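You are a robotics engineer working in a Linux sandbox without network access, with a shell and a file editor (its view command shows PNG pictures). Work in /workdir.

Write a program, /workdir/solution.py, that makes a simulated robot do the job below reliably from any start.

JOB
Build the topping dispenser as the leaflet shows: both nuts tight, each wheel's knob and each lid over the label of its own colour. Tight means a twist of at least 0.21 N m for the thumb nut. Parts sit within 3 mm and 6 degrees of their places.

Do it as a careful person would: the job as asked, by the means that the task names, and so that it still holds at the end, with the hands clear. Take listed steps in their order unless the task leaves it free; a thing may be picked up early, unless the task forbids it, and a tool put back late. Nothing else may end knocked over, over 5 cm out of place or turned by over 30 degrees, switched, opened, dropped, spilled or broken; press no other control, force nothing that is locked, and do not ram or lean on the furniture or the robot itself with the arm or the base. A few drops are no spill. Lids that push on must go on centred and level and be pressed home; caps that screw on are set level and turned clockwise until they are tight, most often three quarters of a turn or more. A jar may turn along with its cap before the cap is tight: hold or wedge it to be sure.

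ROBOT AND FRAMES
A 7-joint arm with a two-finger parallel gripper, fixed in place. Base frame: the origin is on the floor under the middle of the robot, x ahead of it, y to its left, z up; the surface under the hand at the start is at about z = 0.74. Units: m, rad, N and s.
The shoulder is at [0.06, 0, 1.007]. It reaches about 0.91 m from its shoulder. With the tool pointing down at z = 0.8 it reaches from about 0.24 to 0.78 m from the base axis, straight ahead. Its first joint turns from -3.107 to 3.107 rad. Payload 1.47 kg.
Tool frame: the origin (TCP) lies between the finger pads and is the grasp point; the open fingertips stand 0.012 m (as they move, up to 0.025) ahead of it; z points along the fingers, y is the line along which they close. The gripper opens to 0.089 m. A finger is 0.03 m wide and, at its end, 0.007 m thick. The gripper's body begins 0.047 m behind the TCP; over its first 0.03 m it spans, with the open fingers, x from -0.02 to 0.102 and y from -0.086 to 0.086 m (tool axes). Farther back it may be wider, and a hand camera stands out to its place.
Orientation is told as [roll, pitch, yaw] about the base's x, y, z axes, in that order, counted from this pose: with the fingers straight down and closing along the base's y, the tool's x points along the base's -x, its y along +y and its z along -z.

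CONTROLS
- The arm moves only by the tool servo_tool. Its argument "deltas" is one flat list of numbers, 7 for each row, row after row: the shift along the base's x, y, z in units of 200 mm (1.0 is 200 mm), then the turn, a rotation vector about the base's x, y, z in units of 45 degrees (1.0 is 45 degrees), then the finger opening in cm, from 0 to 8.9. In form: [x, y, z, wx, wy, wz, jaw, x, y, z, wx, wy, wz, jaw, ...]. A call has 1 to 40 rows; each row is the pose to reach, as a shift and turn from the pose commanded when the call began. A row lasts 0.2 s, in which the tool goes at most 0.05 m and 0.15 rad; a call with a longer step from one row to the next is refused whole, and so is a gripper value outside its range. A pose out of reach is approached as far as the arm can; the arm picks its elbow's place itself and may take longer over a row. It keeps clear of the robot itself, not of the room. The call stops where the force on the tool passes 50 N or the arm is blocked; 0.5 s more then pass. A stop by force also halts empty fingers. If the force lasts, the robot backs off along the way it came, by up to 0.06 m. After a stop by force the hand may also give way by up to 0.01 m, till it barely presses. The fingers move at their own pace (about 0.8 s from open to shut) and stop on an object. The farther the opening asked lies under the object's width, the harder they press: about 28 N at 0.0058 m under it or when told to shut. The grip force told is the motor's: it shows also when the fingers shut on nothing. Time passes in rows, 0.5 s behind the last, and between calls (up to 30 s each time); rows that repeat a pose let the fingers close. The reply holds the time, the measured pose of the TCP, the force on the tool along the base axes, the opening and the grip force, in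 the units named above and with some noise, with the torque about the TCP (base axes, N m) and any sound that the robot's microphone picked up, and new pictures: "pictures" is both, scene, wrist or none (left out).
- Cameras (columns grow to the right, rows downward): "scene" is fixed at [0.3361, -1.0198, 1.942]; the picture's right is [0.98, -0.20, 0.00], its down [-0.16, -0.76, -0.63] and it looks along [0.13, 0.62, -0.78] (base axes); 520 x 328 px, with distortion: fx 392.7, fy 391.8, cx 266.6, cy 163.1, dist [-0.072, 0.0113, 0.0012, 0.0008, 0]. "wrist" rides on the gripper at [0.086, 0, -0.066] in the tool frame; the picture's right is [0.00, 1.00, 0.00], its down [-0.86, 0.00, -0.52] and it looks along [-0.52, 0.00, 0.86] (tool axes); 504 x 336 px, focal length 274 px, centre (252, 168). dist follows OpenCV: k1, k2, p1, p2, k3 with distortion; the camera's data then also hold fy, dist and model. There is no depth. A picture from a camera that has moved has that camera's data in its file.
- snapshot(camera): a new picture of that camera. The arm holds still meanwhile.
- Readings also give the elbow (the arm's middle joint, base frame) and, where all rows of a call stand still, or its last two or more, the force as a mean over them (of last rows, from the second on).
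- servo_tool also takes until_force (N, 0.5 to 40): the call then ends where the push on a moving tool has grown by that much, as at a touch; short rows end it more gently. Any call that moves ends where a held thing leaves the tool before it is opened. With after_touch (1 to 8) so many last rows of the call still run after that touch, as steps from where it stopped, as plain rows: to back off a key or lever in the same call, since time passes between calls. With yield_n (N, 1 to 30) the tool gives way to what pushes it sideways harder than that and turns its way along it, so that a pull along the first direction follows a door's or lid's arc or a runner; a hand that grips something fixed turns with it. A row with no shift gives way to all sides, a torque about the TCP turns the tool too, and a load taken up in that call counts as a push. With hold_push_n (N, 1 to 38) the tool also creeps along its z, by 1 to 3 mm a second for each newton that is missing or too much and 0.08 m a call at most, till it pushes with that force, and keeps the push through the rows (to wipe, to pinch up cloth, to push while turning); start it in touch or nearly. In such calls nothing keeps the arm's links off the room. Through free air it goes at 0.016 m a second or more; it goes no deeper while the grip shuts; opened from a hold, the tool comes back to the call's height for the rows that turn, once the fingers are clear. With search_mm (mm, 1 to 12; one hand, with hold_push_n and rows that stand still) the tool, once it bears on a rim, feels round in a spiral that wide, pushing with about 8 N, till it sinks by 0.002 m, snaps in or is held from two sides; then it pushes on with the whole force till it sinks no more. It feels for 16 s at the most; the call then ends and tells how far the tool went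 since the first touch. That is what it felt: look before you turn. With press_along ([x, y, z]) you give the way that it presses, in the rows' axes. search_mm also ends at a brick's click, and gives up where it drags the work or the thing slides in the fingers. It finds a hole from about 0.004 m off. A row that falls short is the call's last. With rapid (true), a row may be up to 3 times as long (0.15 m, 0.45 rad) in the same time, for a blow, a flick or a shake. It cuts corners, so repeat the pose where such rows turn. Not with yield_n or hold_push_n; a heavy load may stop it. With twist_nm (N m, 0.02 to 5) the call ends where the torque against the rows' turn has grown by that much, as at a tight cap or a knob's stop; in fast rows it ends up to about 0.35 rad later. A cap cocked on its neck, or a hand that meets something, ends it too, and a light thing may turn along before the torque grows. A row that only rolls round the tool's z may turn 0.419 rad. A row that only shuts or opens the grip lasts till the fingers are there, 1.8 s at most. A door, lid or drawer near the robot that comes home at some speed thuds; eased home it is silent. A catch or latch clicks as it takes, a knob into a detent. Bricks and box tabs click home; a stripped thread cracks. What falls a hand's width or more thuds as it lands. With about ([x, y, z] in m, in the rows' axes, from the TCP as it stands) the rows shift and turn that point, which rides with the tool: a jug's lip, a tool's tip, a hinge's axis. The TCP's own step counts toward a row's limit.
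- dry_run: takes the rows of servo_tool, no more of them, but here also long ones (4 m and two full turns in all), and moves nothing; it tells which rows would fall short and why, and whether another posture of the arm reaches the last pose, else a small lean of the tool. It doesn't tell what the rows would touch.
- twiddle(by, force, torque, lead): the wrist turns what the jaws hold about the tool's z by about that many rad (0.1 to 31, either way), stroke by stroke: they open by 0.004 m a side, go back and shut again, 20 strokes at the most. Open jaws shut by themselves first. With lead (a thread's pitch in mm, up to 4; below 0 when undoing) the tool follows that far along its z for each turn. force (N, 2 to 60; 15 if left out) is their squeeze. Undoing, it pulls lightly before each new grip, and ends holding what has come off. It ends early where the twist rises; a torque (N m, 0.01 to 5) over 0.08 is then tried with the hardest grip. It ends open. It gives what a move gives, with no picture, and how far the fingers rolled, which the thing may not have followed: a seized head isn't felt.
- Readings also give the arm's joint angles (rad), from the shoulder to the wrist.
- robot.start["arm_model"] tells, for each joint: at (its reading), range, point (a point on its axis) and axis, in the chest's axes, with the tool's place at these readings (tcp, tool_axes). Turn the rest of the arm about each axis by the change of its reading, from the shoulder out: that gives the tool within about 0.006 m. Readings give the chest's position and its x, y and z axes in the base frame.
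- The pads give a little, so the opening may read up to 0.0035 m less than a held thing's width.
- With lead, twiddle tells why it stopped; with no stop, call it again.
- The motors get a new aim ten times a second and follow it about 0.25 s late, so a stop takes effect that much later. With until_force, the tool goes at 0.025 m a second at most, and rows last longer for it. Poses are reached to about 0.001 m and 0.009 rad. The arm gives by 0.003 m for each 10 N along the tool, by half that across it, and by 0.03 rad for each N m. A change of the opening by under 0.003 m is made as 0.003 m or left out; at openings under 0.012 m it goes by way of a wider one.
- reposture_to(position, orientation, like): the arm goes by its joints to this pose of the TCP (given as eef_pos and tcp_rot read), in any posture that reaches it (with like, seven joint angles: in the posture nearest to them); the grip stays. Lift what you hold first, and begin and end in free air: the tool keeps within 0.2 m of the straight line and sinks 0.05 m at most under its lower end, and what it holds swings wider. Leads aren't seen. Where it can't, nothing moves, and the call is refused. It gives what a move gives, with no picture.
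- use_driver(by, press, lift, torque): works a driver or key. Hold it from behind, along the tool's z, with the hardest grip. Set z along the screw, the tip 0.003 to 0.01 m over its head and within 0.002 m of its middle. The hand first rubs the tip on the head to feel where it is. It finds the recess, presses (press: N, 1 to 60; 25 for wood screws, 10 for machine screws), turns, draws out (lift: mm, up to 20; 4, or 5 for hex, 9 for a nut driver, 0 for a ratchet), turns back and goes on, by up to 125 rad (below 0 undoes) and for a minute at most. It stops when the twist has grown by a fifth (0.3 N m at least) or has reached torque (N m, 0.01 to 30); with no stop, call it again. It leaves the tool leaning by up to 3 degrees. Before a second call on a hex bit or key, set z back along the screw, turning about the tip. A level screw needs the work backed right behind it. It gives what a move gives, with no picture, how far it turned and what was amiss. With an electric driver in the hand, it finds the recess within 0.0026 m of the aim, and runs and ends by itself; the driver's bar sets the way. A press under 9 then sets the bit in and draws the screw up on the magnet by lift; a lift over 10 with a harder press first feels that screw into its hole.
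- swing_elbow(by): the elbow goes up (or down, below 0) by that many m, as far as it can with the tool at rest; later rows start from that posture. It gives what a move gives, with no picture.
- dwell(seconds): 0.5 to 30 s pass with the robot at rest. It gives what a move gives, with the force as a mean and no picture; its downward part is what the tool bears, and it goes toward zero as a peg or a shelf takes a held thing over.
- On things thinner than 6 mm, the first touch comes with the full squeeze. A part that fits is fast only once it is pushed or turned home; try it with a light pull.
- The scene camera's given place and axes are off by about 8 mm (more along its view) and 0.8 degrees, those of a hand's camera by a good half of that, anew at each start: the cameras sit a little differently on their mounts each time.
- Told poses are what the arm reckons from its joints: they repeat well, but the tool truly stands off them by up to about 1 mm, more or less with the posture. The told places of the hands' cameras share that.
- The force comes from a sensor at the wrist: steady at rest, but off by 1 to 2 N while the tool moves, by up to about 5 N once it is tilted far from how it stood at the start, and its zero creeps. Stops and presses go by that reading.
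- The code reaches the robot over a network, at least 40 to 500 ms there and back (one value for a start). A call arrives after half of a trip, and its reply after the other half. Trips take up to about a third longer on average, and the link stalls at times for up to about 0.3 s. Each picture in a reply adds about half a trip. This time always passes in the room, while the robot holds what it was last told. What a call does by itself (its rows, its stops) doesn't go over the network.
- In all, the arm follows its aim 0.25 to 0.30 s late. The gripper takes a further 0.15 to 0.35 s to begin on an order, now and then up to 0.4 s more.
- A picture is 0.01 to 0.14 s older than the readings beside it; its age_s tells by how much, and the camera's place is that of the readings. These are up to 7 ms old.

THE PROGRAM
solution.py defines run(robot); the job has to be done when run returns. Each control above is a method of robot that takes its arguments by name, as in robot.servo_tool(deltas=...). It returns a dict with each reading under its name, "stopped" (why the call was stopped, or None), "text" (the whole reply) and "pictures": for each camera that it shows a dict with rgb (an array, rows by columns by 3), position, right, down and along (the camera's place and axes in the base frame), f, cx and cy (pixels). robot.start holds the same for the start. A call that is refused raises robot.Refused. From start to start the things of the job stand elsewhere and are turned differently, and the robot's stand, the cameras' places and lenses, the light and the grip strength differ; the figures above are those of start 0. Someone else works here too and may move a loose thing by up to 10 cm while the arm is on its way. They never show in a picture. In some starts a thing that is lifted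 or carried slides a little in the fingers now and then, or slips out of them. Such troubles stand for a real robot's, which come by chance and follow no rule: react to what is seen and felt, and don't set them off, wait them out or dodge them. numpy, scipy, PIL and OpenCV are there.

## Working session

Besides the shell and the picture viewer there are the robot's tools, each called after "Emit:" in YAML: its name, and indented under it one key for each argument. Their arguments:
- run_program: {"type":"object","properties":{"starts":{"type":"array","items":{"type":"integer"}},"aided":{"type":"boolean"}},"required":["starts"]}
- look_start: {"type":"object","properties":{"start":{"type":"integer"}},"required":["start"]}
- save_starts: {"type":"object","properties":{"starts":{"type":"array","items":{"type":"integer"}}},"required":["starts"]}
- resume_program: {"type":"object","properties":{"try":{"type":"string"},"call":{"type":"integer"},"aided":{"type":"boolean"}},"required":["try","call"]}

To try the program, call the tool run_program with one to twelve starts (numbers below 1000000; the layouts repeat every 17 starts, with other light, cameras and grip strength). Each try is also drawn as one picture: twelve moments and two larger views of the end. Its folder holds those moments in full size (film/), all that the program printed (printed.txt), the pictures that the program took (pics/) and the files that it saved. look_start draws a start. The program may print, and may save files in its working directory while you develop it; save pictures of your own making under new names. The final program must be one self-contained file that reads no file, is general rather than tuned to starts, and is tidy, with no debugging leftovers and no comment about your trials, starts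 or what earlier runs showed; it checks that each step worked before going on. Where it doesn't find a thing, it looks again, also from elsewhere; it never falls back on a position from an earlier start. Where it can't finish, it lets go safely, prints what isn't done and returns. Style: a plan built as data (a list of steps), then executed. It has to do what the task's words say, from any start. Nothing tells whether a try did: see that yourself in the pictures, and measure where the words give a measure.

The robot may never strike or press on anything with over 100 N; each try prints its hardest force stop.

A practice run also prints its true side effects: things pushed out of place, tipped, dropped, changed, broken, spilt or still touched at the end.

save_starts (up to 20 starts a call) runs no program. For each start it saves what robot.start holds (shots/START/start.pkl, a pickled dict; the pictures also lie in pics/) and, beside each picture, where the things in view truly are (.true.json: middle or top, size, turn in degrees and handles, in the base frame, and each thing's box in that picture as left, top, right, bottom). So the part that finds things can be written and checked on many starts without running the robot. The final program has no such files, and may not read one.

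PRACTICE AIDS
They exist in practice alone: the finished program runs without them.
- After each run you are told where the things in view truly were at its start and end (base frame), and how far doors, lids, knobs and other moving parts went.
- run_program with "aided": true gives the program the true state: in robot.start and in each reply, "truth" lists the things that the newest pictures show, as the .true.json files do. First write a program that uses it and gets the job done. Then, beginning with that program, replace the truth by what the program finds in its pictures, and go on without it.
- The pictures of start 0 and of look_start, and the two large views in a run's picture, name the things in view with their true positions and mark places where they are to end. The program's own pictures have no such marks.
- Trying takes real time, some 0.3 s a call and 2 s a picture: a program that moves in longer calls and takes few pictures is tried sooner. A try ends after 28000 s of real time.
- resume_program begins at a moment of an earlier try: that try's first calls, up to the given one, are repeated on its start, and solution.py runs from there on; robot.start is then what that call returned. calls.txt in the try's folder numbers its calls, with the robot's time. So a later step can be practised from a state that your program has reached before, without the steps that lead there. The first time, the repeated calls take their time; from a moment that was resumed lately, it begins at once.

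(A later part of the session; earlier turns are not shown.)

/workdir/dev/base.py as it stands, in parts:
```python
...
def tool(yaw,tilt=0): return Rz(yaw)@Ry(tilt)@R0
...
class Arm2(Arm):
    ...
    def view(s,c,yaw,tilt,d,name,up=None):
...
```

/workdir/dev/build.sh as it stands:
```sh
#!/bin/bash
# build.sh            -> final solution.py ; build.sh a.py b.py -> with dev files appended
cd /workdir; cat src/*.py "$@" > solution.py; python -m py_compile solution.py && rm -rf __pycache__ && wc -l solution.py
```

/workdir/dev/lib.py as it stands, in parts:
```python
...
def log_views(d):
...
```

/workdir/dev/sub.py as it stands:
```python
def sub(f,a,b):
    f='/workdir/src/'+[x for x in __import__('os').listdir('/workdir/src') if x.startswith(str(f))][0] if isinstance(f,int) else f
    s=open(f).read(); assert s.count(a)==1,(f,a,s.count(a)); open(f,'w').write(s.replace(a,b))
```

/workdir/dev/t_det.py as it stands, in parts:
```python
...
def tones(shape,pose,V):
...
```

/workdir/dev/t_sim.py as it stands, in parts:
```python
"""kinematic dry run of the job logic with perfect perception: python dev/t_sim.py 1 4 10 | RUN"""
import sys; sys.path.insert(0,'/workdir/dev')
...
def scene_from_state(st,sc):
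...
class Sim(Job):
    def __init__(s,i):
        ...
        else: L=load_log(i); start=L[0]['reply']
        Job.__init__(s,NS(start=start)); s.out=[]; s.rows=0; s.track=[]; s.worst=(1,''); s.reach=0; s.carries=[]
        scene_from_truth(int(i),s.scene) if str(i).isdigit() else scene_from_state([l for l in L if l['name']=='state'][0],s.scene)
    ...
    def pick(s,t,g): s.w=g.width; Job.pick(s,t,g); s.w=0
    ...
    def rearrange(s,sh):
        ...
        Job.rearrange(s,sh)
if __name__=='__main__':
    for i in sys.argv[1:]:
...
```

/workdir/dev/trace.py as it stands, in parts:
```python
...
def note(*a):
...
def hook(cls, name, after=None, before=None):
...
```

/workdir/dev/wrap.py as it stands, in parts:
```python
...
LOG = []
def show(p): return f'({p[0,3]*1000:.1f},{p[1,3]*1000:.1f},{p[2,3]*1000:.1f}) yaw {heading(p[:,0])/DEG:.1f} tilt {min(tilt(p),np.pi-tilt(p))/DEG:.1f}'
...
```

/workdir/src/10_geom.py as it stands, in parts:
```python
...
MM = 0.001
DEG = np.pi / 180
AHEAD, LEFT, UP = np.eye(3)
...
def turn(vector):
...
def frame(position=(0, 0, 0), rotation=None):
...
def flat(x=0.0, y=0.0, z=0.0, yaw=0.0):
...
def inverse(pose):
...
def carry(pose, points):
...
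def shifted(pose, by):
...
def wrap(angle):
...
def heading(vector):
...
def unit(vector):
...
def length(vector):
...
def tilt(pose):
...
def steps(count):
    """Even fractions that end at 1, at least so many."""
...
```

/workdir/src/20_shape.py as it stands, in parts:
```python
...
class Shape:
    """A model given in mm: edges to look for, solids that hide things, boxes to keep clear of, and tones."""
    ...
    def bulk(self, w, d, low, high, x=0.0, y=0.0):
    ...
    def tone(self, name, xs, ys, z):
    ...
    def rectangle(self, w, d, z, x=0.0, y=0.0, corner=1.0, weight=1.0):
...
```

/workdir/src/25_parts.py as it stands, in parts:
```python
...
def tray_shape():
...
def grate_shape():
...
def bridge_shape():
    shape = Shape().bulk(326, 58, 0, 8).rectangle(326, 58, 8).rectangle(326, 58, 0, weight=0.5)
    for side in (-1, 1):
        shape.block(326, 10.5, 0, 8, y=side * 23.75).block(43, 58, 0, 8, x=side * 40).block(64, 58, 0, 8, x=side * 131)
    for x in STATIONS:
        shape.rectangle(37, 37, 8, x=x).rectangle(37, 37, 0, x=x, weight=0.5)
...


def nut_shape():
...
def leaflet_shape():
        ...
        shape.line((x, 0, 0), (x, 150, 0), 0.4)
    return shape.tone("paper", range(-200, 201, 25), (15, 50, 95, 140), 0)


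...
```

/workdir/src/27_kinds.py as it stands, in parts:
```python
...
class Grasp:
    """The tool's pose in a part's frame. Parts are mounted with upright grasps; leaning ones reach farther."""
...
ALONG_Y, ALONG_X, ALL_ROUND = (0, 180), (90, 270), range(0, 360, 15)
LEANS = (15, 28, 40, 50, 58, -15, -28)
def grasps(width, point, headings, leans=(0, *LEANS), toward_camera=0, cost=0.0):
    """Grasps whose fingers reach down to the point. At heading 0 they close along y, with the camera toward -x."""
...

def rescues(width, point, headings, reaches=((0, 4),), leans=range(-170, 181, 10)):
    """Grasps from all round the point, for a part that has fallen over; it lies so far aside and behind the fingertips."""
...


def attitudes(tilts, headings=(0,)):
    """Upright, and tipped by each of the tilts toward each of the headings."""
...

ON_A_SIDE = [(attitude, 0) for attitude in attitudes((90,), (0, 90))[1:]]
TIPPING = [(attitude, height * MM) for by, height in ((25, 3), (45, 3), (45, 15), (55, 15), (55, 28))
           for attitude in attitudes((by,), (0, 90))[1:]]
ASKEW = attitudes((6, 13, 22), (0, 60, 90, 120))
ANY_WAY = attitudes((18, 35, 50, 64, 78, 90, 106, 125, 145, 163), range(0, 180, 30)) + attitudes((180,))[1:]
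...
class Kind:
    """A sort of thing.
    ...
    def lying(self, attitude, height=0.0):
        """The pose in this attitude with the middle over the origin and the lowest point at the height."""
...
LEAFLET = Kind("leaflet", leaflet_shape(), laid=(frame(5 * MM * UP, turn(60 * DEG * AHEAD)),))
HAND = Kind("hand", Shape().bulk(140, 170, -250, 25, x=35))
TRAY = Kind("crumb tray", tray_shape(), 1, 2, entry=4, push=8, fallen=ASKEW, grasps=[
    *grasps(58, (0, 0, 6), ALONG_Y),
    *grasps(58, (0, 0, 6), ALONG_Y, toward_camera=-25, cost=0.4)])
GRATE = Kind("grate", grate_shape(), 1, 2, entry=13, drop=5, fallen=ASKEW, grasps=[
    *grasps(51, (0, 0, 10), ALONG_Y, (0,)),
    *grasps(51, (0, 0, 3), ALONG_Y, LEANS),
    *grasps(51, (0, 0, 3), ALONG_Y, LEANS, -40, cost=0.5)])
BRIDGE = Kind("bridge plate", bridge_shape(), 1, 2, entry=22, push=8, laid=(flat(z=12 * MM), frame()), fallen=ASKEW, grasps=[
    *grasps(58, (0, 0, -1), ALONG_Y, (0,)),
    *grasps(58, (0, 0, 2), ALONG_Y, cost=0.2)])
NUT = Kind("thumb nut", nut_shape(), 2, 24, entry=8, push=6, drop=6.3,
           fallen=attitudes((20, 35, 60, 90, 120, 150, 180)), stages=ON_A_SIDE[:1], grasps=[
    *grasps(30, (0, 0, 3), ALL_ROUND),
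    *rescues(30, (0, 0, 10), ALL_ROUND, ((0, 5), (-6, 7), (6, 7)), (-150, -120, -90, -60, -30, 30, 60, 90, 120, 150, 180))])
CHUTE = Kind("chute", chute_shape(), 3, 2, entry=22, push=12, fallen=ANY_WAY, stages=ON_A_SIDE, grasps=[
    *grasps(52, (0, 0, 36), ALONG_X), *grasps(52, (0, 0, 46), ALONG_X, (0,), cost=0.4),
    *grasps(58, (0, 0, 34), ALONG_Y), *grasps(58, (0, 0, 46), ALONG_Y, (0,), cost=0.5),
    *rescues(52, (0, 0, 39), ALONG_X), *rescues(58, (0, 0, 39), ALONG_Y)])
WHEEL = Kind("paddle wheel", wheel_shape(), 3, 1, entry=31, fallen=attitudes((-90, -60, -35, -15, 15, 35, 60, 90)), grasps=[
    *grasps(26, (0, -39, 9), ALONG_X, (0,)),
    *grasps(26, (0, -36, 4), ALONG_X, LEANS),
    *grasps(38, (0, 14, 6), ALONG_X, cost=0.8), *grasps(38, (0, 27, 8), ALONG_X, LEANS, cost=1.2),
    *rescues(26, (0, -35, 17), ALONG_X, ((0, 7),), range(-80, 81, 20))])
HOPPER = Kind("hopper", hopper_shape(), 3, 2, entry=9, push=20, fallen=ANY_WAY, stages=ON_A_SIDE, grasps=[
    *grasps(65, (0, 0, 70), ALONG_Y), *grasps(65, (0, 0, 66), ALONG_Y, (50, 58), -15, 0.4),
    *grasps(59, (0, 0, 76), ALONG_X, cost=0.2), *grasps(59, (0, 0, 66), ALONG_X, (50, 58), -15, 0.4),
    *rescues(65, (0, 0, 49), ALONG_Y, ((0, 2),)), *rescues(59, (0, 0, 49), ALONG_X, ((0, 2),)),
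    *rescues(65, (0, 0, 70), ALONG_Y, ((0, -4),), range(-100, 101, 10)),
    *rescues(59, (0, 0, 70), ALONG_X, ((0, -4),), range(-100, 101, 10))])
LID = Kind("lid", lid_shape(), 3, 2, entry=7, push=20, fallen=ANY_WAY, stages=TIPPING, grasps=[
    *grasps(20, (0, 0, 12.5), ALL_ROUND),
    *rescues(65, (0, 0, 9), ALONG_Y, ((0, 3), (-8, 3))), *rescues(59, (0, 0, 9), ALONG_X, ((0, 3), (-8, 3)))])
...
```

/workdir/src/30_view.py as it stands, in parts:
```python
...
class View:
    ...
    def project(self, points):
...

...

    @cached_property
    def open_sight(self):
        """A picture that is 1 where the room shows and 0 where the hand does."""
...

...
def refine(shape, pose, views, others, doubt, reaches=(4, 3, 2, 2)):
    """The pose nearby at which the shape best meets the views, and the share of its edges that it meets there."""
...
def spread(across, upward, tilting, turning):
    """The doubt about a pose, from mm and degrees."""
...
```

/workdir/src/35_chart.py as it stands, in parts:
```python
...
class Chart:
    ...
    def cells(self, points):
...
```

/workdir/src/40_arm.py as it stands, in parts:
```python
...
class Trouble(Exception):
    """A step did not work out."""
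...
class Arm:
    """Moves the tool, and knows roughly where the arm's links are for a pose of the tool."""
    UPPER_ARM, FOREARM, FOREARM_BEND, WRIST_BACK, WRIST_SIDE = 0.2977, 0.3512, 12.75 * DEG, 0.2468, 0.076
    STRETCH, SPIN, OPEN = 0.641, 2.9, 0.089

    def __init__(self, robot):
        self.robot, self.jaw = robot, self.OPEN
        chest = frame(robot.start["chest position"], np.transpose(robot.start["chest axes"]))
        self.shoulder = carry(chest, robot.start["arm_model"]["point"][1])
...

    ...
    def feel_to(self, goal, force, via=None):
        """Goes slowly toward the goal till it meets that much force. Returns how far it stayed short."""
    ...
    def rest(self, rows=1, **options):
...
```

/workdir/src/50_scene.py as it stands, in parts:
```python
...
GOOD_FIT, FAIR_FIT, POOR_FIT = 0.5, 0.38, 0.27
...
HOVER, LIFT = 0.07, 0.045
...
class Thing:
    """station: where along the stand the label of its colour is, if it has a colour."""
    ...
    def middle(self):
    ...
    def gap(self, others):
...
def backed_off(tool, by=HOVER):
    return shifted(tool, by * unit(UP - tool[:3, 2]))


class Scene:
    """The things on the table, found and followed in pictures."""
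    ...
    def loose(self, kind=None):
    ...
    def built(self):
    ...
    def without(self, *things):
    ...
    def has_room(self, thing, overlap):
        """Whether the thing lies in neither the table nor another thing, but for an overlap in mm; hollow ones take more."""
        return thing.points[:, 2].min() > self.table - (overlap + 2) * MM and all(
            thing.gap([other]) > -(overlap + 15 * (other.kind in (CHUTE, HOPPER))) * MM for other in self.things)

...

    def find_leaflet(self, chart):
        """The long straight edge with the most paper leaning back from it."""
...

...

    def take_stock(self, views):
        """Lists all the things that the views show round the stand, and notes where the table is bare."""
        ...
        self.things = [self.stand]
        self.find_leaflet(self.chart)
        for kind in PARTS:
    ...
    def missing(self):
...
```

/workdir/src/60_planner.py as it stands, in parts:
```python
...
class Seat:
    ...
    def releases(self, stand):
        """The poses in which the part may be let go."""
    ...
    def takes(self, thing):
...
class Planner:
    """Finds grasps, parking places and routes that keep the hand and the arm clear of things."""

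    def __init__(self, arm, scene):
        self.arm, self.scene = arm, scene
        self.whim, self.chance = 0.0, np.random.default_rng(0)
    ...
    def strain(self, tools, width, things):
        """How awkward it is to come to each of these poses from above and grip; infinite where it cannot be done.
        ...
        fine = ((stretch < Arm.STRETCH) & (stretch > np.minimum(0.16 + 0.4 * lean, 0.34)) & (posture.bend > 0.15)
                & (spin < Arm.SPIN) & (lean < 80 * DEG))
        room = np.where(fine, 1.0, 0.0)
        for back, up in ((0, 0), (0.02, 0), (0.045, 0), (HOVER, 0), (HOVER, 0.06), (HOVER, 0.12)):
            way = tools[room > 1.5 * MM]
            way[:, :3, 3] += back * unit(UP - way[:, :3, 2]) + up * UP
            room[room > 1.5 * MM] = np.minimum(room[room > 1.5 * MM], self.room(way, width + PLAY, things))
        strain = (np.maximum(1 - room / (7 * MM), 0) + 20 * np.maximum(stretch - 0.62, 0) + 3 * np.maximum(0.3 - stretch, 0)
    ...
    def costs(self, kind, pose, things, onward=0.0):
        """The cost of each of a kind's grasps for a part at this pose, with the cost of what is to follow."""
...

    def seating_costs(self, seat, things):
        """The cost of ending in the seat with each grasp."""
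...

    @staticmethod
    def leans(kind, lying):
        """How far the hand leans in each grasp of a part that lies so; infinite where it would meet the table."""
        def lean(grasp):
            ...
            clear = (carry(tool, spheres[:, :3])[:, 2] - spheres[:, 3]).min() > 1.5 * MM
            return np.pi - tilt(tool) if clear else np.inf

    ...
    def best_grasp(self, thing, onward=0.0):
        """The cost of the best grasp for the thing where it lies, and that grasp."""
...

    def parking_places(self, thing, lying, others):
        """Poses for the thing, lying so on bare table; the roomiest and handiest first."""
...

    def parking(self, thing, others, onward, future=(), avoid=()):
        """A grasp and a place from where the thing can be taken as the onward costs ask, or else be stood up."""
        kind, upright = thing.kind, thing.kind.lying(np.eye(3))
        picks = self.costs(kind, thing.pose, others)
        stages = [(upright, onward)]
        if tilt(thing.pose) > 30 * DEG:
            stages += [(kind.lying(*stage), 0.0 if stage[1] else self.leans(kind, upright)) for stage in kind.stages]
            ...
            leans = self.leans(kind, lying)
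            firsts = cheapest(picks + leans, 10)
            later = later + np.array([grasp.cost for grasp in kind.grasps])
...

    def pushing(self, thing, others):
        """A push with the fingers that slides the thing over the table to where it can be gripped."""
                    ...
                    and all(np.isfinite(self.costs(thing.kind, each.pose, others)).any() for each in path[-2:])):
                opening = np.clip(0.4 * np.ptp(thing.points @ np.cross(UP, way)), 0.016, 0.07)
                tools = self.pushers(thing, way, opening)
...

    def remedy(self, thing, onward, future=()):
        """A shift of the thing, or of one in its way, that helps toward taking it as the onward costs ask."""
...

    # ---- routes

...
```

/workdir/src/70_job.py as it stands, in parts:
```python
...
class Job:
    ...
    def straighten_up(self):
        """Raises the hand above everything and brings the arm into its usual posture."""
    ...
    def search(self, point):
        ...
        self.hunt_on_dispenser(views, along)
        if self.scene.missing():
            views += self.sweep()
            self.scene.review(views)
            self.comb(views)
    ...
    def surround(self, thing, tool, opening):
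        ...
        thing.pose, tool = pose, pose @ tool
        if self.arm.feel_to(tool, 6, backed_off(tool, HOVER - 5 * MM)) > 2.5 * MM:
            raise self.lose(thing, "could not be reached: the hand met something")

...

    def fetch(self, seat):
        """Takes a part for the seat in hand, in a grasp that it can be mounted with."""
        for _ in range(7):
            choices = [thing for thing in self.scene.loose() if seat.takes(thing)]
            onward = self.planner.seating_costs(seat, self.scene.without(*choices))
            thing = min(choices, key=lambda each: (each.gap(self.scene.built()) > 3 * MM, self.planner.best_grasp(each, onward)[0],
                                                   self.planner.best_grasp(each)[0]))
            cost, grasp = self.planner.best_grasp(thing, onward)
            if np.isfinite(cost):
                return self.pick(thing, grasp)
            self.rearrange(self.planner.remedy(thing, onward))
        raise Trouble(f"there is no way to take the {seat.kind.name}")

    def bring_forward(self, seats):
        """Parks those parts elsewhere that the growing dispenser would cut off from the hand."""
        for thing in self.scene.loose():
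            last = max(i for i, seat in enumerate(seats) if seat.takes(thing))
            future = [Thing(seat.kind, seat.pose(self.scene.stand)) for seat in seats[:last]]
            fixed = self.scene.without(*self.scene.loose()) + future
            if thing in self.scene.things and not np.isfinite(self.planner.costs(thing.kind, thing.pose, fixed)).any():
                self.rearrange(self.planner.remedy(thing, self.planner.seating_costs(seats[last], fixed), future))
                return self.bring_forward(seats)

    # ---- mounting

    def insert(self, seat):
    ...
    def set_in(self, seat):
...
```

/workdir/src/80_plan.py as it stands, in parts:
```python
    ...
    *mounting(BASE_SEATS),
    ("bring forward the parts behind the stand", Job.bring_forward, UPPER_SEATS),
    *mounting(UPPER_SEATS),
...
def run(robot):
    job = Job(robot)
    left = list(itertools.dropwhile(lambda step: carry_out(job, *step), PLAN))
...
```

View /workdir/v/a.png

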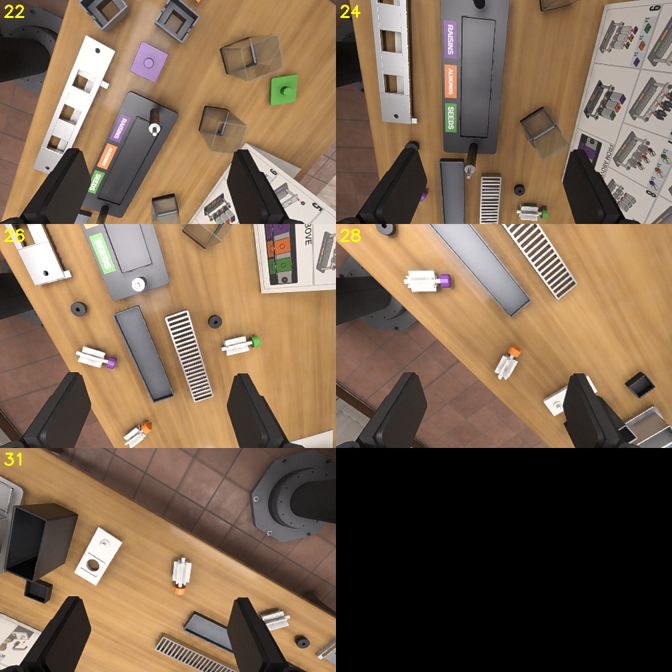

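```bash
cd /workdir && python - <<'E'
import sys,re; sys.path.insert(0,'dev')
from sub import sub
def block(n,start,end,new):
    import os
    f='src/'+[x for x in os.listdir('src') if x.startswith(str(n))][0]; s=open(f).read(); a=s.index(start); b=s.index(end,a+1); open(f,'w').write(s[:a]+new+s[b:])
open('dev/sub.py','a').write('''def block(n,start,end,new):
    f='/workdir/src/'+[x for x in __import__('os').listdir('/workdir/src') if x.startswith(str(n))][0]; s=open(f).read(); a=s.index(start); b=s.index(end,a+1); open(f,'w').write(s[:a]+new+s[b:])
''')
sub(25,'''    return shape.tone("paper", range(-200, 201, 25), (15, 50, 95, 140), 0)''',
'''    for name, side, foot in (("paper", 200, 8), ("beside", 226, -14)):
        shape.tone(name, range(-200, 201, 40), (foot,), 0).tone(name, (-side, side), (40, 70, 100, 130), 0)
    return shape''')
block(50,"    def find_leaflet","    def take_stock",'''    def find_leaflet(self, views):
        """Looks behind the stand for a leaning sheet with a white border."""
        def whiteness(patch):
            points = LEAFLET.shape.tones[patch] @ poses[:, :3, :3].transpose(0, 2, 1) + poses[:, None, :3, 3]
            white, shown = sum(np.array([view.sample(view.open_sight * (view.rgb[..., 2] > least), points).sum(1)
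                                         for least in (min(1.6 * self.wood[2], 220), -1)]) for view in views)
            return white / (shown + 10)

        grid = itertools.product(np.arange(-0.3, 0.3, 0.02), np.arange(0.1, 0.45, 0.01), np.arange(-30, 31, 3) * DEG)
        poses = self.stand.pose @ np.array([flat(x, y, 0, yaw) for x, y, yaw in grid]) @ LEAFLET.laid[0]
        pose, share = max((refine(LEAFLET.shape, poses[i], views, (), spread(15, 2, 1, 2), (12, 8, 4, 2))
                           for i in np.argsort(whiteness("beside") - whiteness("paper"))[:6]), key=lambda result: result[1])
        if share > FAIR_FIT:
            self.things.append(Thing(LEAFLET, pose))

''')
sub(50,"self.find_leaflet(self.chart)","self.find_leaflet(views)")
sub(30,'''    @cached_property
    def open_sight''','''    def sample(self, picture, points):
        """The picture's values where a table of points shows; 0 outside it."""
        return cv2.remap(picture, np.float32(np.clip(self.project(points), -9, 9999)), None, cv2.INTER_NEAREST)

    @cached_property
    def open_sight''')
sub(50,'''        return thing.points[:, 2].min() > self.table - (overlap + 2) * MM and all(
''','''        if any(other.kind is thing.kind and length(other.middle - thing.middle) < 0.02 for other in self.things):
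            return False
        return thing.points[:, 2].min() > self.table - (overlap + 2) * MM and all(
''')
sub(50,'''    return shifted(tool, by * unit(UP - tool[:3, 2]))''','''    """The pose, or each of the poses, drawn back and up without a move toward either finger."""
    way, side, backed = UP - tool[..., :3, 2], tool[..., :3, 1], np.array(tool)
    backed[..., :3, 3] += by * unit(way - side * side[..., 2:])
    return backed''')
sub(60,'''            way = tools[room > 1.5 * MM]
            way[:, :3, 3] += back * unit(UP - way[:, :3, 2]) + up * UP
''','''            way = frame(up * UP) @ backed_off(tools[room > 1.5 * MM], back)
''')
# bridge with windows; more grasps along the long parts
sub(25,'''    shape = Shape().bulk(326, 58, 0, 8).rectangle(326, 58, 8).rectangle(326, 58, 0, weight=0.5)
    for side in (-1, 1):
        shape.block(326, 10.5, 0, 8, y=side * 23.75).block(43, 58, 0, 8, x=side * 40).block(64, 58, 0, 8, x=side * 131)
''','''    shape = Shape().rectangle(326, 58, 8).rectangle(326, 58, 0, weight=0.5)
    for side, (w, d, x, y) in itertools.product((-1, 1), ((200, 10.5, 0, 23.75), (43, 58, 40, 0), (64, 58, 131, 0))):
        shape.block(w, d, 0, 8, side * x, side * y).bulk(w, d, 0, 8, side * x, side * y)
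''')
block(27,"TRAY = Kind","NUT = Kind",'''TRAY = Kind("crumb tray", tray_shape(), 1, 2, entry=4, push=8, fallen=ASKEW, grasps=[
    *grasps(58, (0, 0, 6), ALONG_Y), *off_centre(58, 6, (25, 60, 100))])
GRATE = Kind("grate", grate_shape(), 1, 2, entry=13, drop=5, fallen=ASKEW, grasps=[
    *grasps(51, (0, 0, 10), ALONG_Y, (0,)), *grasps(51, (0, 0, 3), ALONG_Y, LEANS),
    *off_centre(51, 10, (40, 75), (0,)), *off_centre(51, 3, (40, 100))])
BRIDGE = Kind("bridge plate", bridge_shape(), 1, 2, entry=22, push=8, laid=(flat(z=12 * MM), frame()), fallen=ASKEW, grasps=[
    *grasps(58, (0, 0, -1), ALONG_Y, (0,)), *grasps(58, (0, 0, 2), ALONG_Y, cost=0.2), *off_centre(58, 2, (35, 70), (0,)),
    *grasps(43, (-40, 0, 2), ALONG_X, (0,), cost=1), *grasps(43, (40, 0, 2), ALONG_X, (0,), cost=1)])
''')
sub(27,'''def rescues(''','''def off_centre(width, z, offsets, leans=(0, *LEANS)):
    """Grasps across a long part, so far to either side of its middle."""
    return [grasp for offset in offsets for side in (-1, 1)
            for grasp in grasps(width, (side * offset, 0, z), ALONG_Y, leans, cost=offset / 50)]


def rescues(''')
sub(27,"ASKEW = attitudes((6, 13, 22), (0, 60, 90, 120))","ASKEW = attitudes((6, 13, 22), (0, 60, 90, 120)) + attitudes((34, 48), (0, 25, 155))[1:]")
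# planner knows the seats
sub(60,'''    def __init__(self, arm, scene):
        self.arm, self.scene = arm, scene''','''    def __init__(self, arm, scene, seats):
        self.arm, self.scene, self.seats = arm, scene, seats''')
sub(60,'''    def parking_places(self''','''    def future(self, thing):
        """The parts that will be mounted by the time that the thing's turn comes."""
        last = max(i for i, seat in enumerate(self.seats) if seat.takes(thing))
        return [Thing(seat.kind, seat.pose(self.scene.stand)) for seat in self.seats[:last]]

    def parking_places(self''')
sub(60,'''    def parking(self, thing, others, onward, future=(), avoid=()):
        """A grasp and a place from where the thing can be taken as the onward costs ask, or else be stood up."""
        kind, upright = thing.kind, thing.kind.lying(np.eye(3))
        picks = self.costs(kind, thing.pose, others)
        stages = [(upright, onward)]
''','''    def parking(self, thing, others, avoid):
        """A grasp and a place from where the thing can be taken to its seat, or else be stood up."""
        kind, upright, future = thing.kind, thing.kind.lying(np.eye(3)), self.future(thing)
        picks = self.costs(kind, thing.pose, others)
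        stages = [(upright, self.seating_costs(self.seat_for(thing)))]
''')
block(60,"    def seating_costs","    @staticmethod\n    def leans",'''    def before(self, seat):
        """The dispenser as it will be when the seat's turn comes."""
        stand = self.scene.stand
        return [stand, *(Thing(each.kind, each.pose(stand)) for each in self.seats[:self.seats.index(seat)])]

    def seats_for(self, thing):
        return [seat for seat in self.seats if seat.takes(thing) and not any(
            part.kind is seat.kind and length(part.pose[:3, 3] - seat.pose(self.scene.stand)[:3, 3]) < 0.02
            for part in self.scene.built())]

    def seating_costs(self, seat):
        """The cost of ending in the seat with each grasp."""
        turned, things = seat.releases(self.scene.stand), self.before(seat)
        return np.array([self.strain(turned @ grasp.tool, grasp.width, things).min() if grasp.upright else np.inf
                         for grasp in seat.kind.grasps])

''')
block(60,"    def future(self","    def parking_places","")
sub(60,'''        kind, upright, future = thing.kind, thing.kind.lying(np.eye(3)), self.future(thing)
        picks = self.costs(kind, thing.pose, others)
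        stages = [(upright, self.seating_costs(self.seat_for(thing)))]
''','''        kind, upright, seats = thing.kind, thing.kind.lying(np.eye(3)), self.seats_for(thing)
        picks, future = self.costs(kind, thing.pose, others), self.before(seats[-1])
        stages = [(upright, self.seating_costs(seats[0]))]
''')
block(60,"    def pushing(self","                opening = np.clip(0.4",'''    def pushing(self, thing, others, avoid):
        """A push with the fingers that slides the thing over the table to where it can be gripped."""
        inward, jam = heading(self.arm.shoulder - thing.middle), min(thing.gap(others), 0) - 2 * MM
        for distance, angle in itertools.product((0.06, 0.1, 0.15, 0.2), sorted(range(-165, 181, 15), key=abs)):
            along = heading(thing.pose[:, 0])
            way = turn((along + 15 * DEG * np.round((inward - along) / (15 * DEG)) + angle * DEG) * UP)[:, 0]
            path = [Thing(thing.kind, shifted(thing.pose, part * distance * way)) for part in steps(distance / 0.015)]
            column, row = self.scene.chart.cells(path[-1].middle)
            if (self.scene.area[row, column] and all(each.gap(others) > jam for each in path) and path[-1].gap(avoid) > 0
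                    and all(np.isfinite(self.costs(thing.kind, each.pose, others)).any() for each in path[-2:])):
''')
block(60,"    def remedy(self","    # ---- routes",'''    def remedy(self, thing):
        """A shift of the thing, or of one in its way, that helps toward taking it to its seat."""
        def shift_of(part, away=(), avoid=()):
            others = self.scene.without(part, *away)
            return self.parking(part, others, avoid) or self.pushing(part, others, avoid)

        around = sorted((other for other in self.scene.loose() if other is not thing), key=lambda other: other.gap([thing]))
        for count in range(min(len(around), 6) + 1):
            shift = shift_of(thing, around[:count])
            if shift and count:
                needed = Thing(HAND, shift.tool), Thing(thing.kind, shift.place)
                shift = next(filter(None, (shift_of(other, (), needed) for other in around[count - 1::-1])), None)
                if not shift:
                    break
            if shift:
                return shift
        raise Trouble(f"there is no way to take the {thing.kind.name}")

''')
block(70,"    def fetch(self","    # ---- mounting",'''    def fetch(self, seat):
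        """Takes a part for the seat in hand, in a grasp that it can be mounted with."""
        for _ in range(7):
            choices, onward = [thing for thing in self.scene.loose() if seat.takes(thing)], self.planner.seating_costs(seat)
            if not choices:
                raise Trouble(f"no {seat.kind.name} for this place is to be seen")
            thing = min(choices, key=lambda each: (each.gap(self.scene.built()) > 3 * MM, self.planner.best_grasp(each, onward)[0],
                                                   self.planner.best_grasp(each)[0]))
            cost, grasp = self.planner.best_grasp(thing, onward)
            if np.isfinite(cost):
                return self.pick(thing, grasp)
            self.rearrange(self.planner.remedy(thing))
        raise Trouble(f"there is no way to take the {seat.kind.name}")

    def bring_forward(self):
        """Parks those parts elsewhere that the growing dispenser would cut off from the hand."""
        for _ in range(6):
            thing = next(filter(self.planner.gets_cut_off, self.scene.loose()), None)
            if thing:
                self.rearrange(self.planner.remedy(thing))

''')
sub(60,'''    def parking_places(self''','''    def gets_cut_off(self, thing):
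        """Whether the dispenser will keep the hand from the thing when its turn comes."""
        things = self.scene.without(*self.scene.loose()) + self.before(self.seats_for(thing)[-1])
        return not np.isfinite(self.costs(thing.kind, thing.pose, things)).any()

    def parking_places(self''')
sub(70,'''    def __init__(self, robot):
        self.arm, self.scene = Arm(robot), Scene()
        self.planner = Planner(self.arm, self.scene)''','''    def __init__(self, robot, seats):
        self.arm, self.scene = Arm(robot), Scene()
        self.planner = Planner(self.arm, self.scene, seats)''')
sub(80,"Job.bring_forward, UPPER_SEATS)","Job.bring_forward)")
sub(80,"Job(robot)","Job(robot, BASE_SEATS + UPPER_SEATS)")
sub('dev/t_sim.py',"NS(start=start));","NS(start=start),BASE_SEATS+UPPER_SEATS);")
sub(70,'''        if self.scene.missing():
            raise Trouble(f"not found: {', '.join(kind.name for kind in self.scene.missing())}")
''','')
sub(70,'''        if self.arm.feel_to(tool, 6, backed_off(tool, HOVER - 5 * MM)) > 2.5 * MM:
''','''        short = self.arm.feel_to(tool, 6, backed_off(tool, HOVER - 5 * MM))
        if short > (2.5 if self.arm.reply["stopped"] else 5) * MM:
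''')
E
cat > /tmp/t.py <<'E'
import sys; sys.path.insert(0,'/workdir/dev')
from t_sim import *
for d in ('012_start15','012_start1','012_start4','012_start10','010_start2','010_start3'):
    L,eye,V=log_views(d); st=[l for l in L if l['name']=='state'][0]; sc=Scene(); scene_from_state(st,sc); eye.error=st['error']
    W=[v for v in V if v.n<=st['n']][-12:]; sc.things=[sc.stand]; t0=time.time(); sc.find_leaflet(W)
    print(d,sc.things[-1].kind.name,show(inverse(sc.stand.pose)@sc.things[-1].pose),round(time.time()-t0))
E
python /tmp/t.py
```

```text
012_start15 leaflet (-7.6,255.1,6.5) yaw -3.1 tilt 59.6 1
012_start1 leaflet (-10.6,228.6,5.7) yaw 0.4 tilt 59.8 1
012_start4 leaflet (-59.1,211.9,4.1) yaw -6.3 tilt 60.0 1
012_start10 leaflet (33.7,243.2,4.3) yaw 2.7 tilt 60.1 1
010_start2 leaflet (-11.7,239.8,5.9) yaw -3.4 tilt 59.7 1
010_start3 leaflet (37.3,247.2,5.5) yaw -0.3 tilt 59.8 1
```

```bash
cd /workdir && python - <<'E'
import sys,re; sys.path.insert(0,'dev')
from sub import sub,block
block(60,"    def seats_for","    def seating_costs",'''    def seats_for(self, thing):
        return [seat for seat in self.seats if seat.takes(thing) and seat not in self.scene.filled]

''')
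sub(50,"self.things, self.table, self.stand = [], 0.74, None","self.things, self.filled, self.table, self.stand = [], {}, 0.74, None")
sub(70,"self.focus, self.seat, self.filled = None, None, {}","self.focus, self.seat = None, None")
sub(70,"thing.mounted, self.filled[seat], self.seat","thing.mounted, self.scene.filled[seat], self.seat")
sub(70,"in self.filled.items()","in self.scene.filled.items()")
E
cat > dev/t_fall.py <<'E'
import sys; sys.path.insert(0,'/workdir/dev')
from t_sim import *
CASES=[(NUT,180,0),(NUT,90,0),(CHUTE,90,0),(CHUTE,90,90),(CHUTE,64,0),(CHUTE,180,0),(HOPPER,90,0),(HOPPER,90,90),(HOPPER,180,0),(LID,180,0),(LID,145,0),(LID,145,90),(WHEEL,90,0)]
runs=['012_start15','012_start1','012_start4','012_start10','010_start2','010_start3']
def case(seed):
    rng=np.random.default_rng(seed); k,by,an=CASES[seed%len(CASES)]; j=Sim(runs[rng.integers(6)]); sc=j.scene; seats=j.planner.seats
    seat=[s for s in seats if s.kind is k][rng.integers(2)]
    for s in seats[:seats.index(seat)]:
        t=[t for t in sc.loose() if s.takes(t)][0]; t.pose=s.pose(sc.stand); t.mounted=True; sc.filled[s]=t
    t=[t for t in sc.loose() if seat.takes(t)][0]; p0=t.middle
    while True:
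        p=p0+(seat.pose(sc.stand)[:3,3]-p0)*rng.random()+rng.normal(0,.05,3)
        t.pose=flat(*p[:2],sc.table,rng.random()*7)@k.lying(attitudes((by,),(an,))[1]); c=sc.chart.cells(p)
        if t.gap(sc.without(t))>.002 and sc.area[c[1],c[0]]: break
    j.straighten_up(); return j,t,seat,by
if __name__=='__main__':
  for seed in range(*map(int,sys.argv[1:])):
    j,t,seat,by=case(seed); t0=time.time(); where=carry(inverse(j.scene.stand.pose),t.middle)[:2].round(2); r=length((t.middle-j.arm.shoulder)[:2]); rel=wrap(heading(t.pose[:,2])-heading(t.middle-j.arm.shoulder))/DEG
    try: j.set_in(seat); res='ok'
    except Trouble as e: res='FAIL '+str(e)
    print(seed,t.kind.name,by,where,f'r{r:.2f} top{rel:.0f}',res,f'{time.time()-t0:.0f}s',' | '.join(j.out).replace(t.kind.name+' ',''),flush=True)
E
export OMP_NUM_THREADS=1 OPENBLAS_NUM_THREADS=1; (timeout 550 python dev/t_fall.py 0 13 > /tmp/a.txt 2>&1 & timeout 550 python dev/t_fall.py 13 26 > /tmp/b.txt 2>&1; wait); cat /tmp/a.txt /tmp/b.txt | cut -c1-330
```

```text
0 thumb nut 180 [0.23 0.13] r0.67 top-64 FAIL there is no way to take the thumb nut 5s PUSH r0.67>0.61 lean0 tilt 180>180 | PUSH r0.61>0.55 lean0 tilt 180>180 | PUSH r0.55>0.50 lean0 tilt 180>180 | PUSH r0.50>0.44 lean0 tilt 180>180 | PUSH r0.44>0.38 lean0 tilt 180>180 | PUSH r0.38>0.34 lean0 tilt 180>180 | PUSH r0.34>0.32 lean0
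1 thumb nut 90 [0.22 0.04] r0.68 top132 FAIL there is no way to take the thumb nut 8s park r0.69>0.67 lean0 tilt 90>90 | park r0.67>0.67 lean0 tilt 90>90 | park r0.67>0.67 lean0 tilt 90>90 | park r0.67>0.67 lean0 tilt 90>90 | park r0.67>0.67 lean0 tilt 90>90 | park r0.67>0.67 lean0 tilt 90>90 | park r0.67>0.67 lean0 tilt 90>90
2 chute 90 [-0.17 -0.13] r0.44 top176 ok 1s 
3 chute 90 [-0.24 -0.03] r0.50 top-114 ok 1s 
4 chute 64 [-0.09  0.16] r0.68 top52 ok 1s 
5 chute 180 [-0.14  0.14] r0.66 top28 ok 1s 
6 hopper 90 [-0.13  0.12] r0.56 top108 ok 1s 
7 hopper 90 [-0.09  0.12] r0.64 top-18 ok 1s 
8 hopper 180 [-0.27 -0.02] r0.51 top-21 ok 1s 
9 lid 180 [-0.25 -0.07] r0.33 top-71 FAIL there is no way to take the lid 26s PUSH r0.33>0.27 lean0 tilt 180>180 | PUSH r0.27>0.23 lean0 tilt 180>180
10 lid 145 [-0.34  0.13] r0.68 top-66 ok 7s park r0.68>0.60 lean15 tilt 145>55
11 lid 145 [-0.18  0.12] r0.59 top-96 FAIL there is no way to take the lid 18s PUSH r0.59>0.55 lean20 tilt 145>145 | PUSH r0.55>0.50 lean20 tilt 145>145 | PUSH r0.50>0.45 lean20 tilt 145>145 | PUSH r0.45>0.39 lean0 tilt 145>145 | PUSH r0.39>0.33 lean0 tilt 145>145 | PUSH r0.33>0.27 lean0 tilt 145>145 | PUSH r0.27>0.28 lean0 tilt
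12 paddle wheel 90 [ 0.16 -0.1 ] r0.37 top138 ok 4s PUSH r0.39>0.51 lean0 tilt 90>90 | park r0.51>0.56 lean40 tilt 90>0
13 thumb nut 180 [0.22 0.06] r0.60 top46 FAIL there is no way to take the thumb nut 4s PUSH r0.60>0.54 lean0 tilt 180>180 | PUSH r0.54>0.48 lean0 tilt 180>180 | PUSH r0.48>0.42 lean0 tilt 180>180 | PUSH r0.42>0.36 lean0 tilt 180>180 | PUSH r0.36>0.33 lean0 tilt 180>180 | PUSH r0.33>0.32 lean0 tilt 180>180 | PUSH r0.32>0.33 lean0
14 thumb nut 90 [0.36 0.05] r0.52 top170 FAIL there is no way to take the thumb nut 9s park r0.53>0.56 lean0 tilt 90>90 | park r0.56>0.56 lean0 tilt 90>90 | park r0.56>0.56 lean0 tilt 90>90 | park r0.56>0.56 lean0 tilt 90>90 | park r0.56>0.56 lean0 tilt 90>90 | park r0.56>0.56 lean0 tilt 90>90 | park r0.56>0.56 lean0 tilt 90>90
15 chute 90 [-0.19 -0.13] r0.45 top-87 ok 1s 
16 chute 90 [-0.11 -0.12] r0.43 top71 ok 3s park r0.42>0.60 lean32 tilt 90>0
17 chute 64 [-0.05  0.13] r0.65 top-29 ok 1s 
18 chute 180 [-0.38 -0.13] r0.57 top146 ok 1s 
19 hopper 90 [-0.24  0.1 ] r0.69 top136 ok 2s park r0.75>0.68 lean15
20 hopper 90 [-0.26  0.06] r0.64 top142 ok 1s 
21 hopper 180 [-0.21 -0.05] r0.42 top-83 ok 1s 
22 lid 180 [-0.16 -0.17] r0.34 top-71 FAIL there is no way to take the lid 5s PUSH r0.34>0.34 lean0 tilt 180>180 | PUSH r0.34>0.34 lean0 tilt 180>180 | PUSH r0.34>0.34 lean0 tilt 180>180 | PUSH r0.34>0.34 lean0 tilt 180>180 | PUSH r0.34>0.34 lean0 tilt 180>180 | PUSH r0.34>0.34 lean0 tilt 180>180 | PUSH r0.34>0.34 lean0 tilt 180
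23 lid 145 [-0.4   0.06] r0.68 top40 ok 13s PUSH r0.67>0.61 lean20 tilt 145>145 | park r0.61>0.64 lean25 tilt 145>45
24 lid 145 [-0.16 -0.15] r0.29 top171 FAIL there is no way to take the lid 5s PUSH r0.30>0.25 lean0 tilt 145>145 | PUSH r0.25>0.25 lean0 tilt 145>145 | PUSH r0.25>0.25 lean0 tilt 145>145 | PUSH r0.25>0.25 lean0 tilt 145>145 | PUSH r0.25>0.25 lean0 tilt 145>145 | PUSH r0.25>0.25 lean0 tilt 145>145 | PUSH r0.25>0.25 lean0 tilt 145
25 paddle wheel 90 [0.41 0.  ] r0.55 top60 ok 2s park r0.54>0.56 lean50 tilt 90>0
```

```bash
cd /workdir && python - <<'E'
import sys,re; sys.path.insert(0,'dev')
from sub import sub,block
block(27,"ON_A_SIDE =","ASKEW =",'''def stages(tilts_and_heights, headings=(0, 90)):
    return [(attitude, height * MM) for by, height in tilts_and_heights for attitude in attitudes((by,), headings)[1:]]


''')
block(27,"NUT = Kind","CHUTE = Kind",'''NUT = Kind("thumb nut", nut_shape(), 2, 24, entry=8, push=6, drop=6.3, fallen=attitudes((20, 35, 60, 90, 120, 150, 180)),
           stages=stages(((5, 6), (20, 8), (90, 2), (90, 6), (85, 10)), (0,)), grasps=[
    *grasps(30, (0, 0, 3), ALL_ROUND), *overturned(grasps(30, (0, 0, 3), ALL_ROUND), 16),
    *rescues(30, (0, 0, 10), ALL_ROUND, ((0, 3),), (-90, -60, -45, -30, 30, 45, 60, 90))])
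''')
sub(27,'''def rescues(''','''def overturned(upright, height):
    """The same grasps for a part of this height that lies upside down."""
    flip = frame(height * MM * UP, turn(np.pi * AHEAD))
    return [Grasp(flip @ grasp.tool, grasp.width, False, 0.8) for grasp in upright]


def rescues(''')
sub(27,"push=12, fallen=ANY_WAY, stages=ON_A_SIDE","push=12, fallen=ANY_WAY, stages=stages(((90, 0),))")
sub(27,"push=20, fallen=ANY_WAY, stages=ON_A_SIDE","push=20, fallen=ANY_WAY, stages=stages(((90, 0),))")
sub(27,"fallen=ANY_WAY, stages=TIPPING, grasps=[","fallen=ANY_WAY,\n           stages=stages(((25, 3), (45, 3), (60, 3), (45, 15), (60, 15), (60, 28), (140, 2))), grasps=[")
block(60,"    def parking(self","            firsts = cheapest",'''    def stages(self, thing):
        """The ways to let the thing go that bring it nearer to standing upright."""
        return [thing.kind.lying(np.eye(3))] + [thing.kind.lying(attitude, height) for attitude, height in thing.kind.stages
                                                if tilt(attitude) < tilt(thing.pose) - 25 * DEG]

    def parking(self, thing, others, avoid):
        """A grasp and a place from where the thing can be taken to its seat, or else be stood up."""
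        kind, seats, (upright, *tipped) = thing.kind, self.seats_for(thing), self.stages(thing)
        picks, future = self.costs(kind, thing.pose, others), self.before(seats[-1])
        stages = [(upright, self.seating_costs(seats[0]))]
        stages += [(lying, self.leans(kind, upright) if kind in (CHUTE, HOPPER) else 0.0) for lying in tipped]
        for lying, later in stages if np.isfinite(picks).any() else ():
            leans = self.leans(kind, lying)
''')
sub(60,'''        for distance, angle in itertools.product((0.06, 0.1, 0.15, 0.2), sorted(range(-165, 181, 15), key=abs)):
            along = heading(thing.pose[:, 0])
''','''        along, useful = heading(thing.pose[:, 0]), np.min([self.leans(thing.kind, lying) for lying in self.stages(thing)], 0)
        if not avoid and np.isfinite(self.costs(thing.kind, thing.pose, others, useful)).any():
            return None
        for distance, angle in itertools.product((0.06, 0.1, 0.15, 0.2), sorted(range(-165, 181, 15), key=abs)):
''')
sub(60,"self.costs(thing.kind, each.pose, others)).any()","self.costs(thing.kind, each.pose, others, useful)).any()")
sub(60,"return np.pi - tilt(tool) if clear else np.inf","return np.pi - tilt(tool) if clear and np.pi - tilt(tool) < Arm.LEAN else np.inf")
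sub(60,"(lean < 80 * DEG)","(lean < Arm.LEAN)")
sub(40,"STRETCH, SPIN, OPEN = 0.641, 2.9, 0.089","STRETCH, SPIN, LEAN, OPEN = 0.641, 2.9, 71 * DEG, 0.089")
sub(70,'''            thing = min(choices, key=lambda each: (each.gap(self.scene.built()) > 3 * MM, self.planner.best_grasp(each, onward)[0],
                                                   self.planner.best_grasp(each)[0]))
''','''            thing = min(choices, key=lambda each: (each.gap(self.scene.built()) > 3 * MM, not self.planner.gets_cut_off(each),
                                                   self.planner.best_grasp(each, onward)[0], self.planner.best_grasp(each)[0]))
''')
sub('dev/t_fall.py',"[rng.integers(2)]","[-1]")
E
export OMP_NUM_THREADS=1 OPENBLAS_NUM_THREADS=1; (timeout 550 python dev/t_fall.py 0 13 > /tmp/a.txt 2>&1 & timeout 550 python dev/t_fall.py 13 26 > /tmp/b.txt 2>&1; wait); cat /tmp/a.txt /tmp/b.txt | cut -c1-230
```

```text
0 thumb nut 180 [0.23 0.13] r0.67 top-64 ok 4s PUSH r0.67>0.61 lean0 tilt 180>180 | park r0.61>0.57 lean28 tilt 180>90 | park r0.57>0.57 lean32 tilt 90>0
1 thumb nut 90 [0.22 0.04] r0.68 top132 ok 3s PUSH r0.69>0.71 lean0 tilt 90>90 | park r0.71>0.67 lean45 tilt 90>5
2 chute 90 [-0.2  -0.14] r0.44 top-104 ok 2s park r0.45>0.59 lean40 tilt 90>0
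3 chute 90 [-0.38  0.1 ] r0.66 top128 ok 2s park r0.68>0.51 lean62 tilt 90>0
4 chute 64 [-0.16  0.15] r0.66 top46 ok 2s park r0.64>0.64 lean6 tilt 64>0
5 chute 180 [-0.36  0.06] r0.62 top-145 ok 3s park r0.62>0.64 lean20 tilt 180>90 | park r0.64>0.65 lean32 tilt 90>0
6 hopper 90 [0.03 0.12] r0.62 top-51 ok 2s park r0.59>0.59 lean20 tilt 90>0 | CLOSE 5 None | CLOSE 5 hopper
7 hopper 90 [0.13 0.12] r0.64 top143 ok 4s PUSH r0.68>0.73 lean20 tilt 90>90 | park r0.73>0.57 lean30 tilt 90>0
8 hopper 180 [-0.22  0.11] r0.63 top59 ok 3s park r0.63>0.56 lean20 tilt 180>90 | park r0.56>0.61 lean32 tilt 90>0
9 lid 180 [-0.26 -0.17] r0.24 top-69 ok 6s park r0.24>0.55 lean0 tilt 180>140 | park r0.55>0.57 lean40 tilt 140>45 | SPIN [ 1.   0.8 -0.7 -2.7 -3.6 -3.8] ['rearrange', 'rearrange', 'go']
10 lid 145 [-0.34 -0.06] r0.50 top-73 ok 3s park r0.49>0.57 lean35 tilt 145>45
11 lid 145 [-0.32 -0.06] r0.54 top18 ok 3s park r0.53>0.57 lean35 tilt 145>45
12 paddle wheel 90 [0.07 0.12] r0.60 top-145 ok 4s PUSH r0.62>0.61 lean0 tilt 90>90 | park r0.61>0.56 lean32 tilt 90>0
13 thumb nut 180 [0.22 0.06] r0.60 top46 ok 3s park r0.60>0.57 lean28 tilt 180>90 | park r0.57>0.57 lean32 tilt 90>0
14 thumb nut 90 [0.36 0.05] r0.52 top170 ok 3s park r0.53>0.58 lean30 tilt 90>5
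15 chute 90 [-0.38 -0.11] r0.59 top-132 ok 3s park r0.61>0.55 lean62 tilt 90>0
16 chute 90 [-0.22  0.04] r0.62 top73 ok 13s park hopper r0.69>0.59 lean0 | park r0.62>0.64 lean32 tilt 90>0
17 chute 64 [-0.11  0.12] r0.63 top-34 ok 2s park r0.61>0.65 lean6 tilt 64>0
18 chute 180 [-0.31  0.  ] r0.62 top159 ok 4s park r0.62>0.53 lean30 tilt 180>90 | park r0.53>0.58 lean40 tilt 90>0
19 hopper 90 [-0.19  0.11] r0.67 top-19 FAIL there is no way to take the hopper 23s 
20 hopper 90 [0.06 0.16] r0.66 top-56 ok 6s PUSH r0.64>0.63 lean0 tilt 90>90 | park r0.63>0.59 lean20 tilt 90>0 | CLOSE 4 hopper
21 hopper 180 [0.05 0.12] r0.57 top-129 ok 3s park r0.57>0.54 lean30 tilt 180>90 | park r0.54>0.57 lean32 tilt 90>0
22 lid 180 [-0.31 -0.1 ] r0.45 top-89 ok 5s park r0.45>0.57 lean20 tilt 180>140 | park r0.57>0.58 lean30 tilt 140>45
23 lid 145 [-0.28 -0.02] r0.54 top43 ok 2s park r0.53>0.56 lean35 tilt 145>45
24 lid 145 [-0.17 -0.12] r0.31 top168 ok 4s PUSH r0.32>0.36 lean0 tilt 145>145 | park r0.36>0.63 lean15 tilt 145>60
25 paddle wheel 90 [ 0.02 -0.09] r0.40 top-117 ok 3s PUSH r0.41>0.39 lean0 tilt 90>90 | park r0.39>0.54 lean62 tilt 90>0
```

```bash
cd /workdir && cat > dev/drops.py <<'E'


# ---- dev: drops at random while carrying
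DROP = dict(p=0.22, rng=None, armed=None, job=None)
def _arm_drop(s, goal):
    if DROP['rng'] is None: DROP['rng'] = np.random.default_rng(int(LOG[0]['reply']['pictures']['wrist']['rgb'].sum()))
    DROP['job'] = s; DROP['armed'] = DROP['rng'].random() if s.held and DROP['rng'].random() < DROP['p'] else None
hook(Job, 'go', None, _arm_drop)
_call = Arm.call
def _dcall(s, control, aim=None, **k):
    if DROP['armed'] is not None and control == 'servo_tool':
        R = np.reshape(k['deltas'], (-1, 7)).copy(); i = int(DROP['armed'] * len(R)); DROP['armed'] = None
        R = R[:i + 6]; R[max(i - 1, 0):, 6] = min(s.opening * 100 + 1.5, 8.9)
        note('DROP', DROP['job'].held.kind.name, i, 'of', len(k['deltas']) // 7, 'height', round(s.aim[2, 3] + R[i, 2] * .2 - .74, 3))
        _call(s, control, None, deltas=R.ravel().tolist()); s.rest()
        raise Trouble('(dropped for practice)')
    return _call(s, control, aim, **k)
Arm.call = _dcall
_print = print
def print(*a, **k):
    if 'file' in k or str(a[0]).startswith('The '): _print(*a, **k)
    elif str(a[0]).startswith('Not done'): _print(a[0][:70])
E
cat > dev/brief.py <<'E'
import sys,re
for d in sys.argv[1:]:
    out=[]; last=''
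    for l in open(f'/workdir/runs/{d}/note.txt'):
        n,_,t=l.strip().partition(' '); t=t.strip(); n=n.strip('[]')
        t=re.sub(r'(\d)\.\d\b',r'\1',t).replace('paddle ','').replace('thumb ','').replace(' plate','').replace('crumb ','')
        if t.startswith('MOUNT'): last=' '.join(t.split()[1:3]); continue
        if t.startswith('TROUBLE'):
            if t.endswith('fell') or 'practice' in t: continue
            t='!'+t[8:70].replace('the ','')
        elif t.startswith('FOUND'): t='found '+re.sub(r' +',' ',re.sub(r'None|0\.00|\.','',t[6:]))
        elif t.startswith(('PARK','PUSH')): k=re.findall(r'tilt (\d+)',t); t=' '.join(t.split()[:2])+(f' t{k[0]}>{k[1]}' if k!=['0','0'] else '')
        elif t.startswith('DROP'): t=t.replace(' of ','/').replace('height ','h')
        elif t.startswith('review gone [('): t='gone '+','.join(re.findall(r"\('(\w+)",t.split('new')[0]))
        elif t.startswith('stock') and not t.endswith('[] leaflet'): pass
        elif t.startswith('INSPECTED'): pass
        else: continue
        out.append((f'<{last}> ' if last else '')+f'{n} {t}'); last=''
    print('==',d,'; '.join(out))
E
dev/build.sh dev/wrap.py dev/trace.py dev/drops.py
```

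```text
2064 solution.py
```

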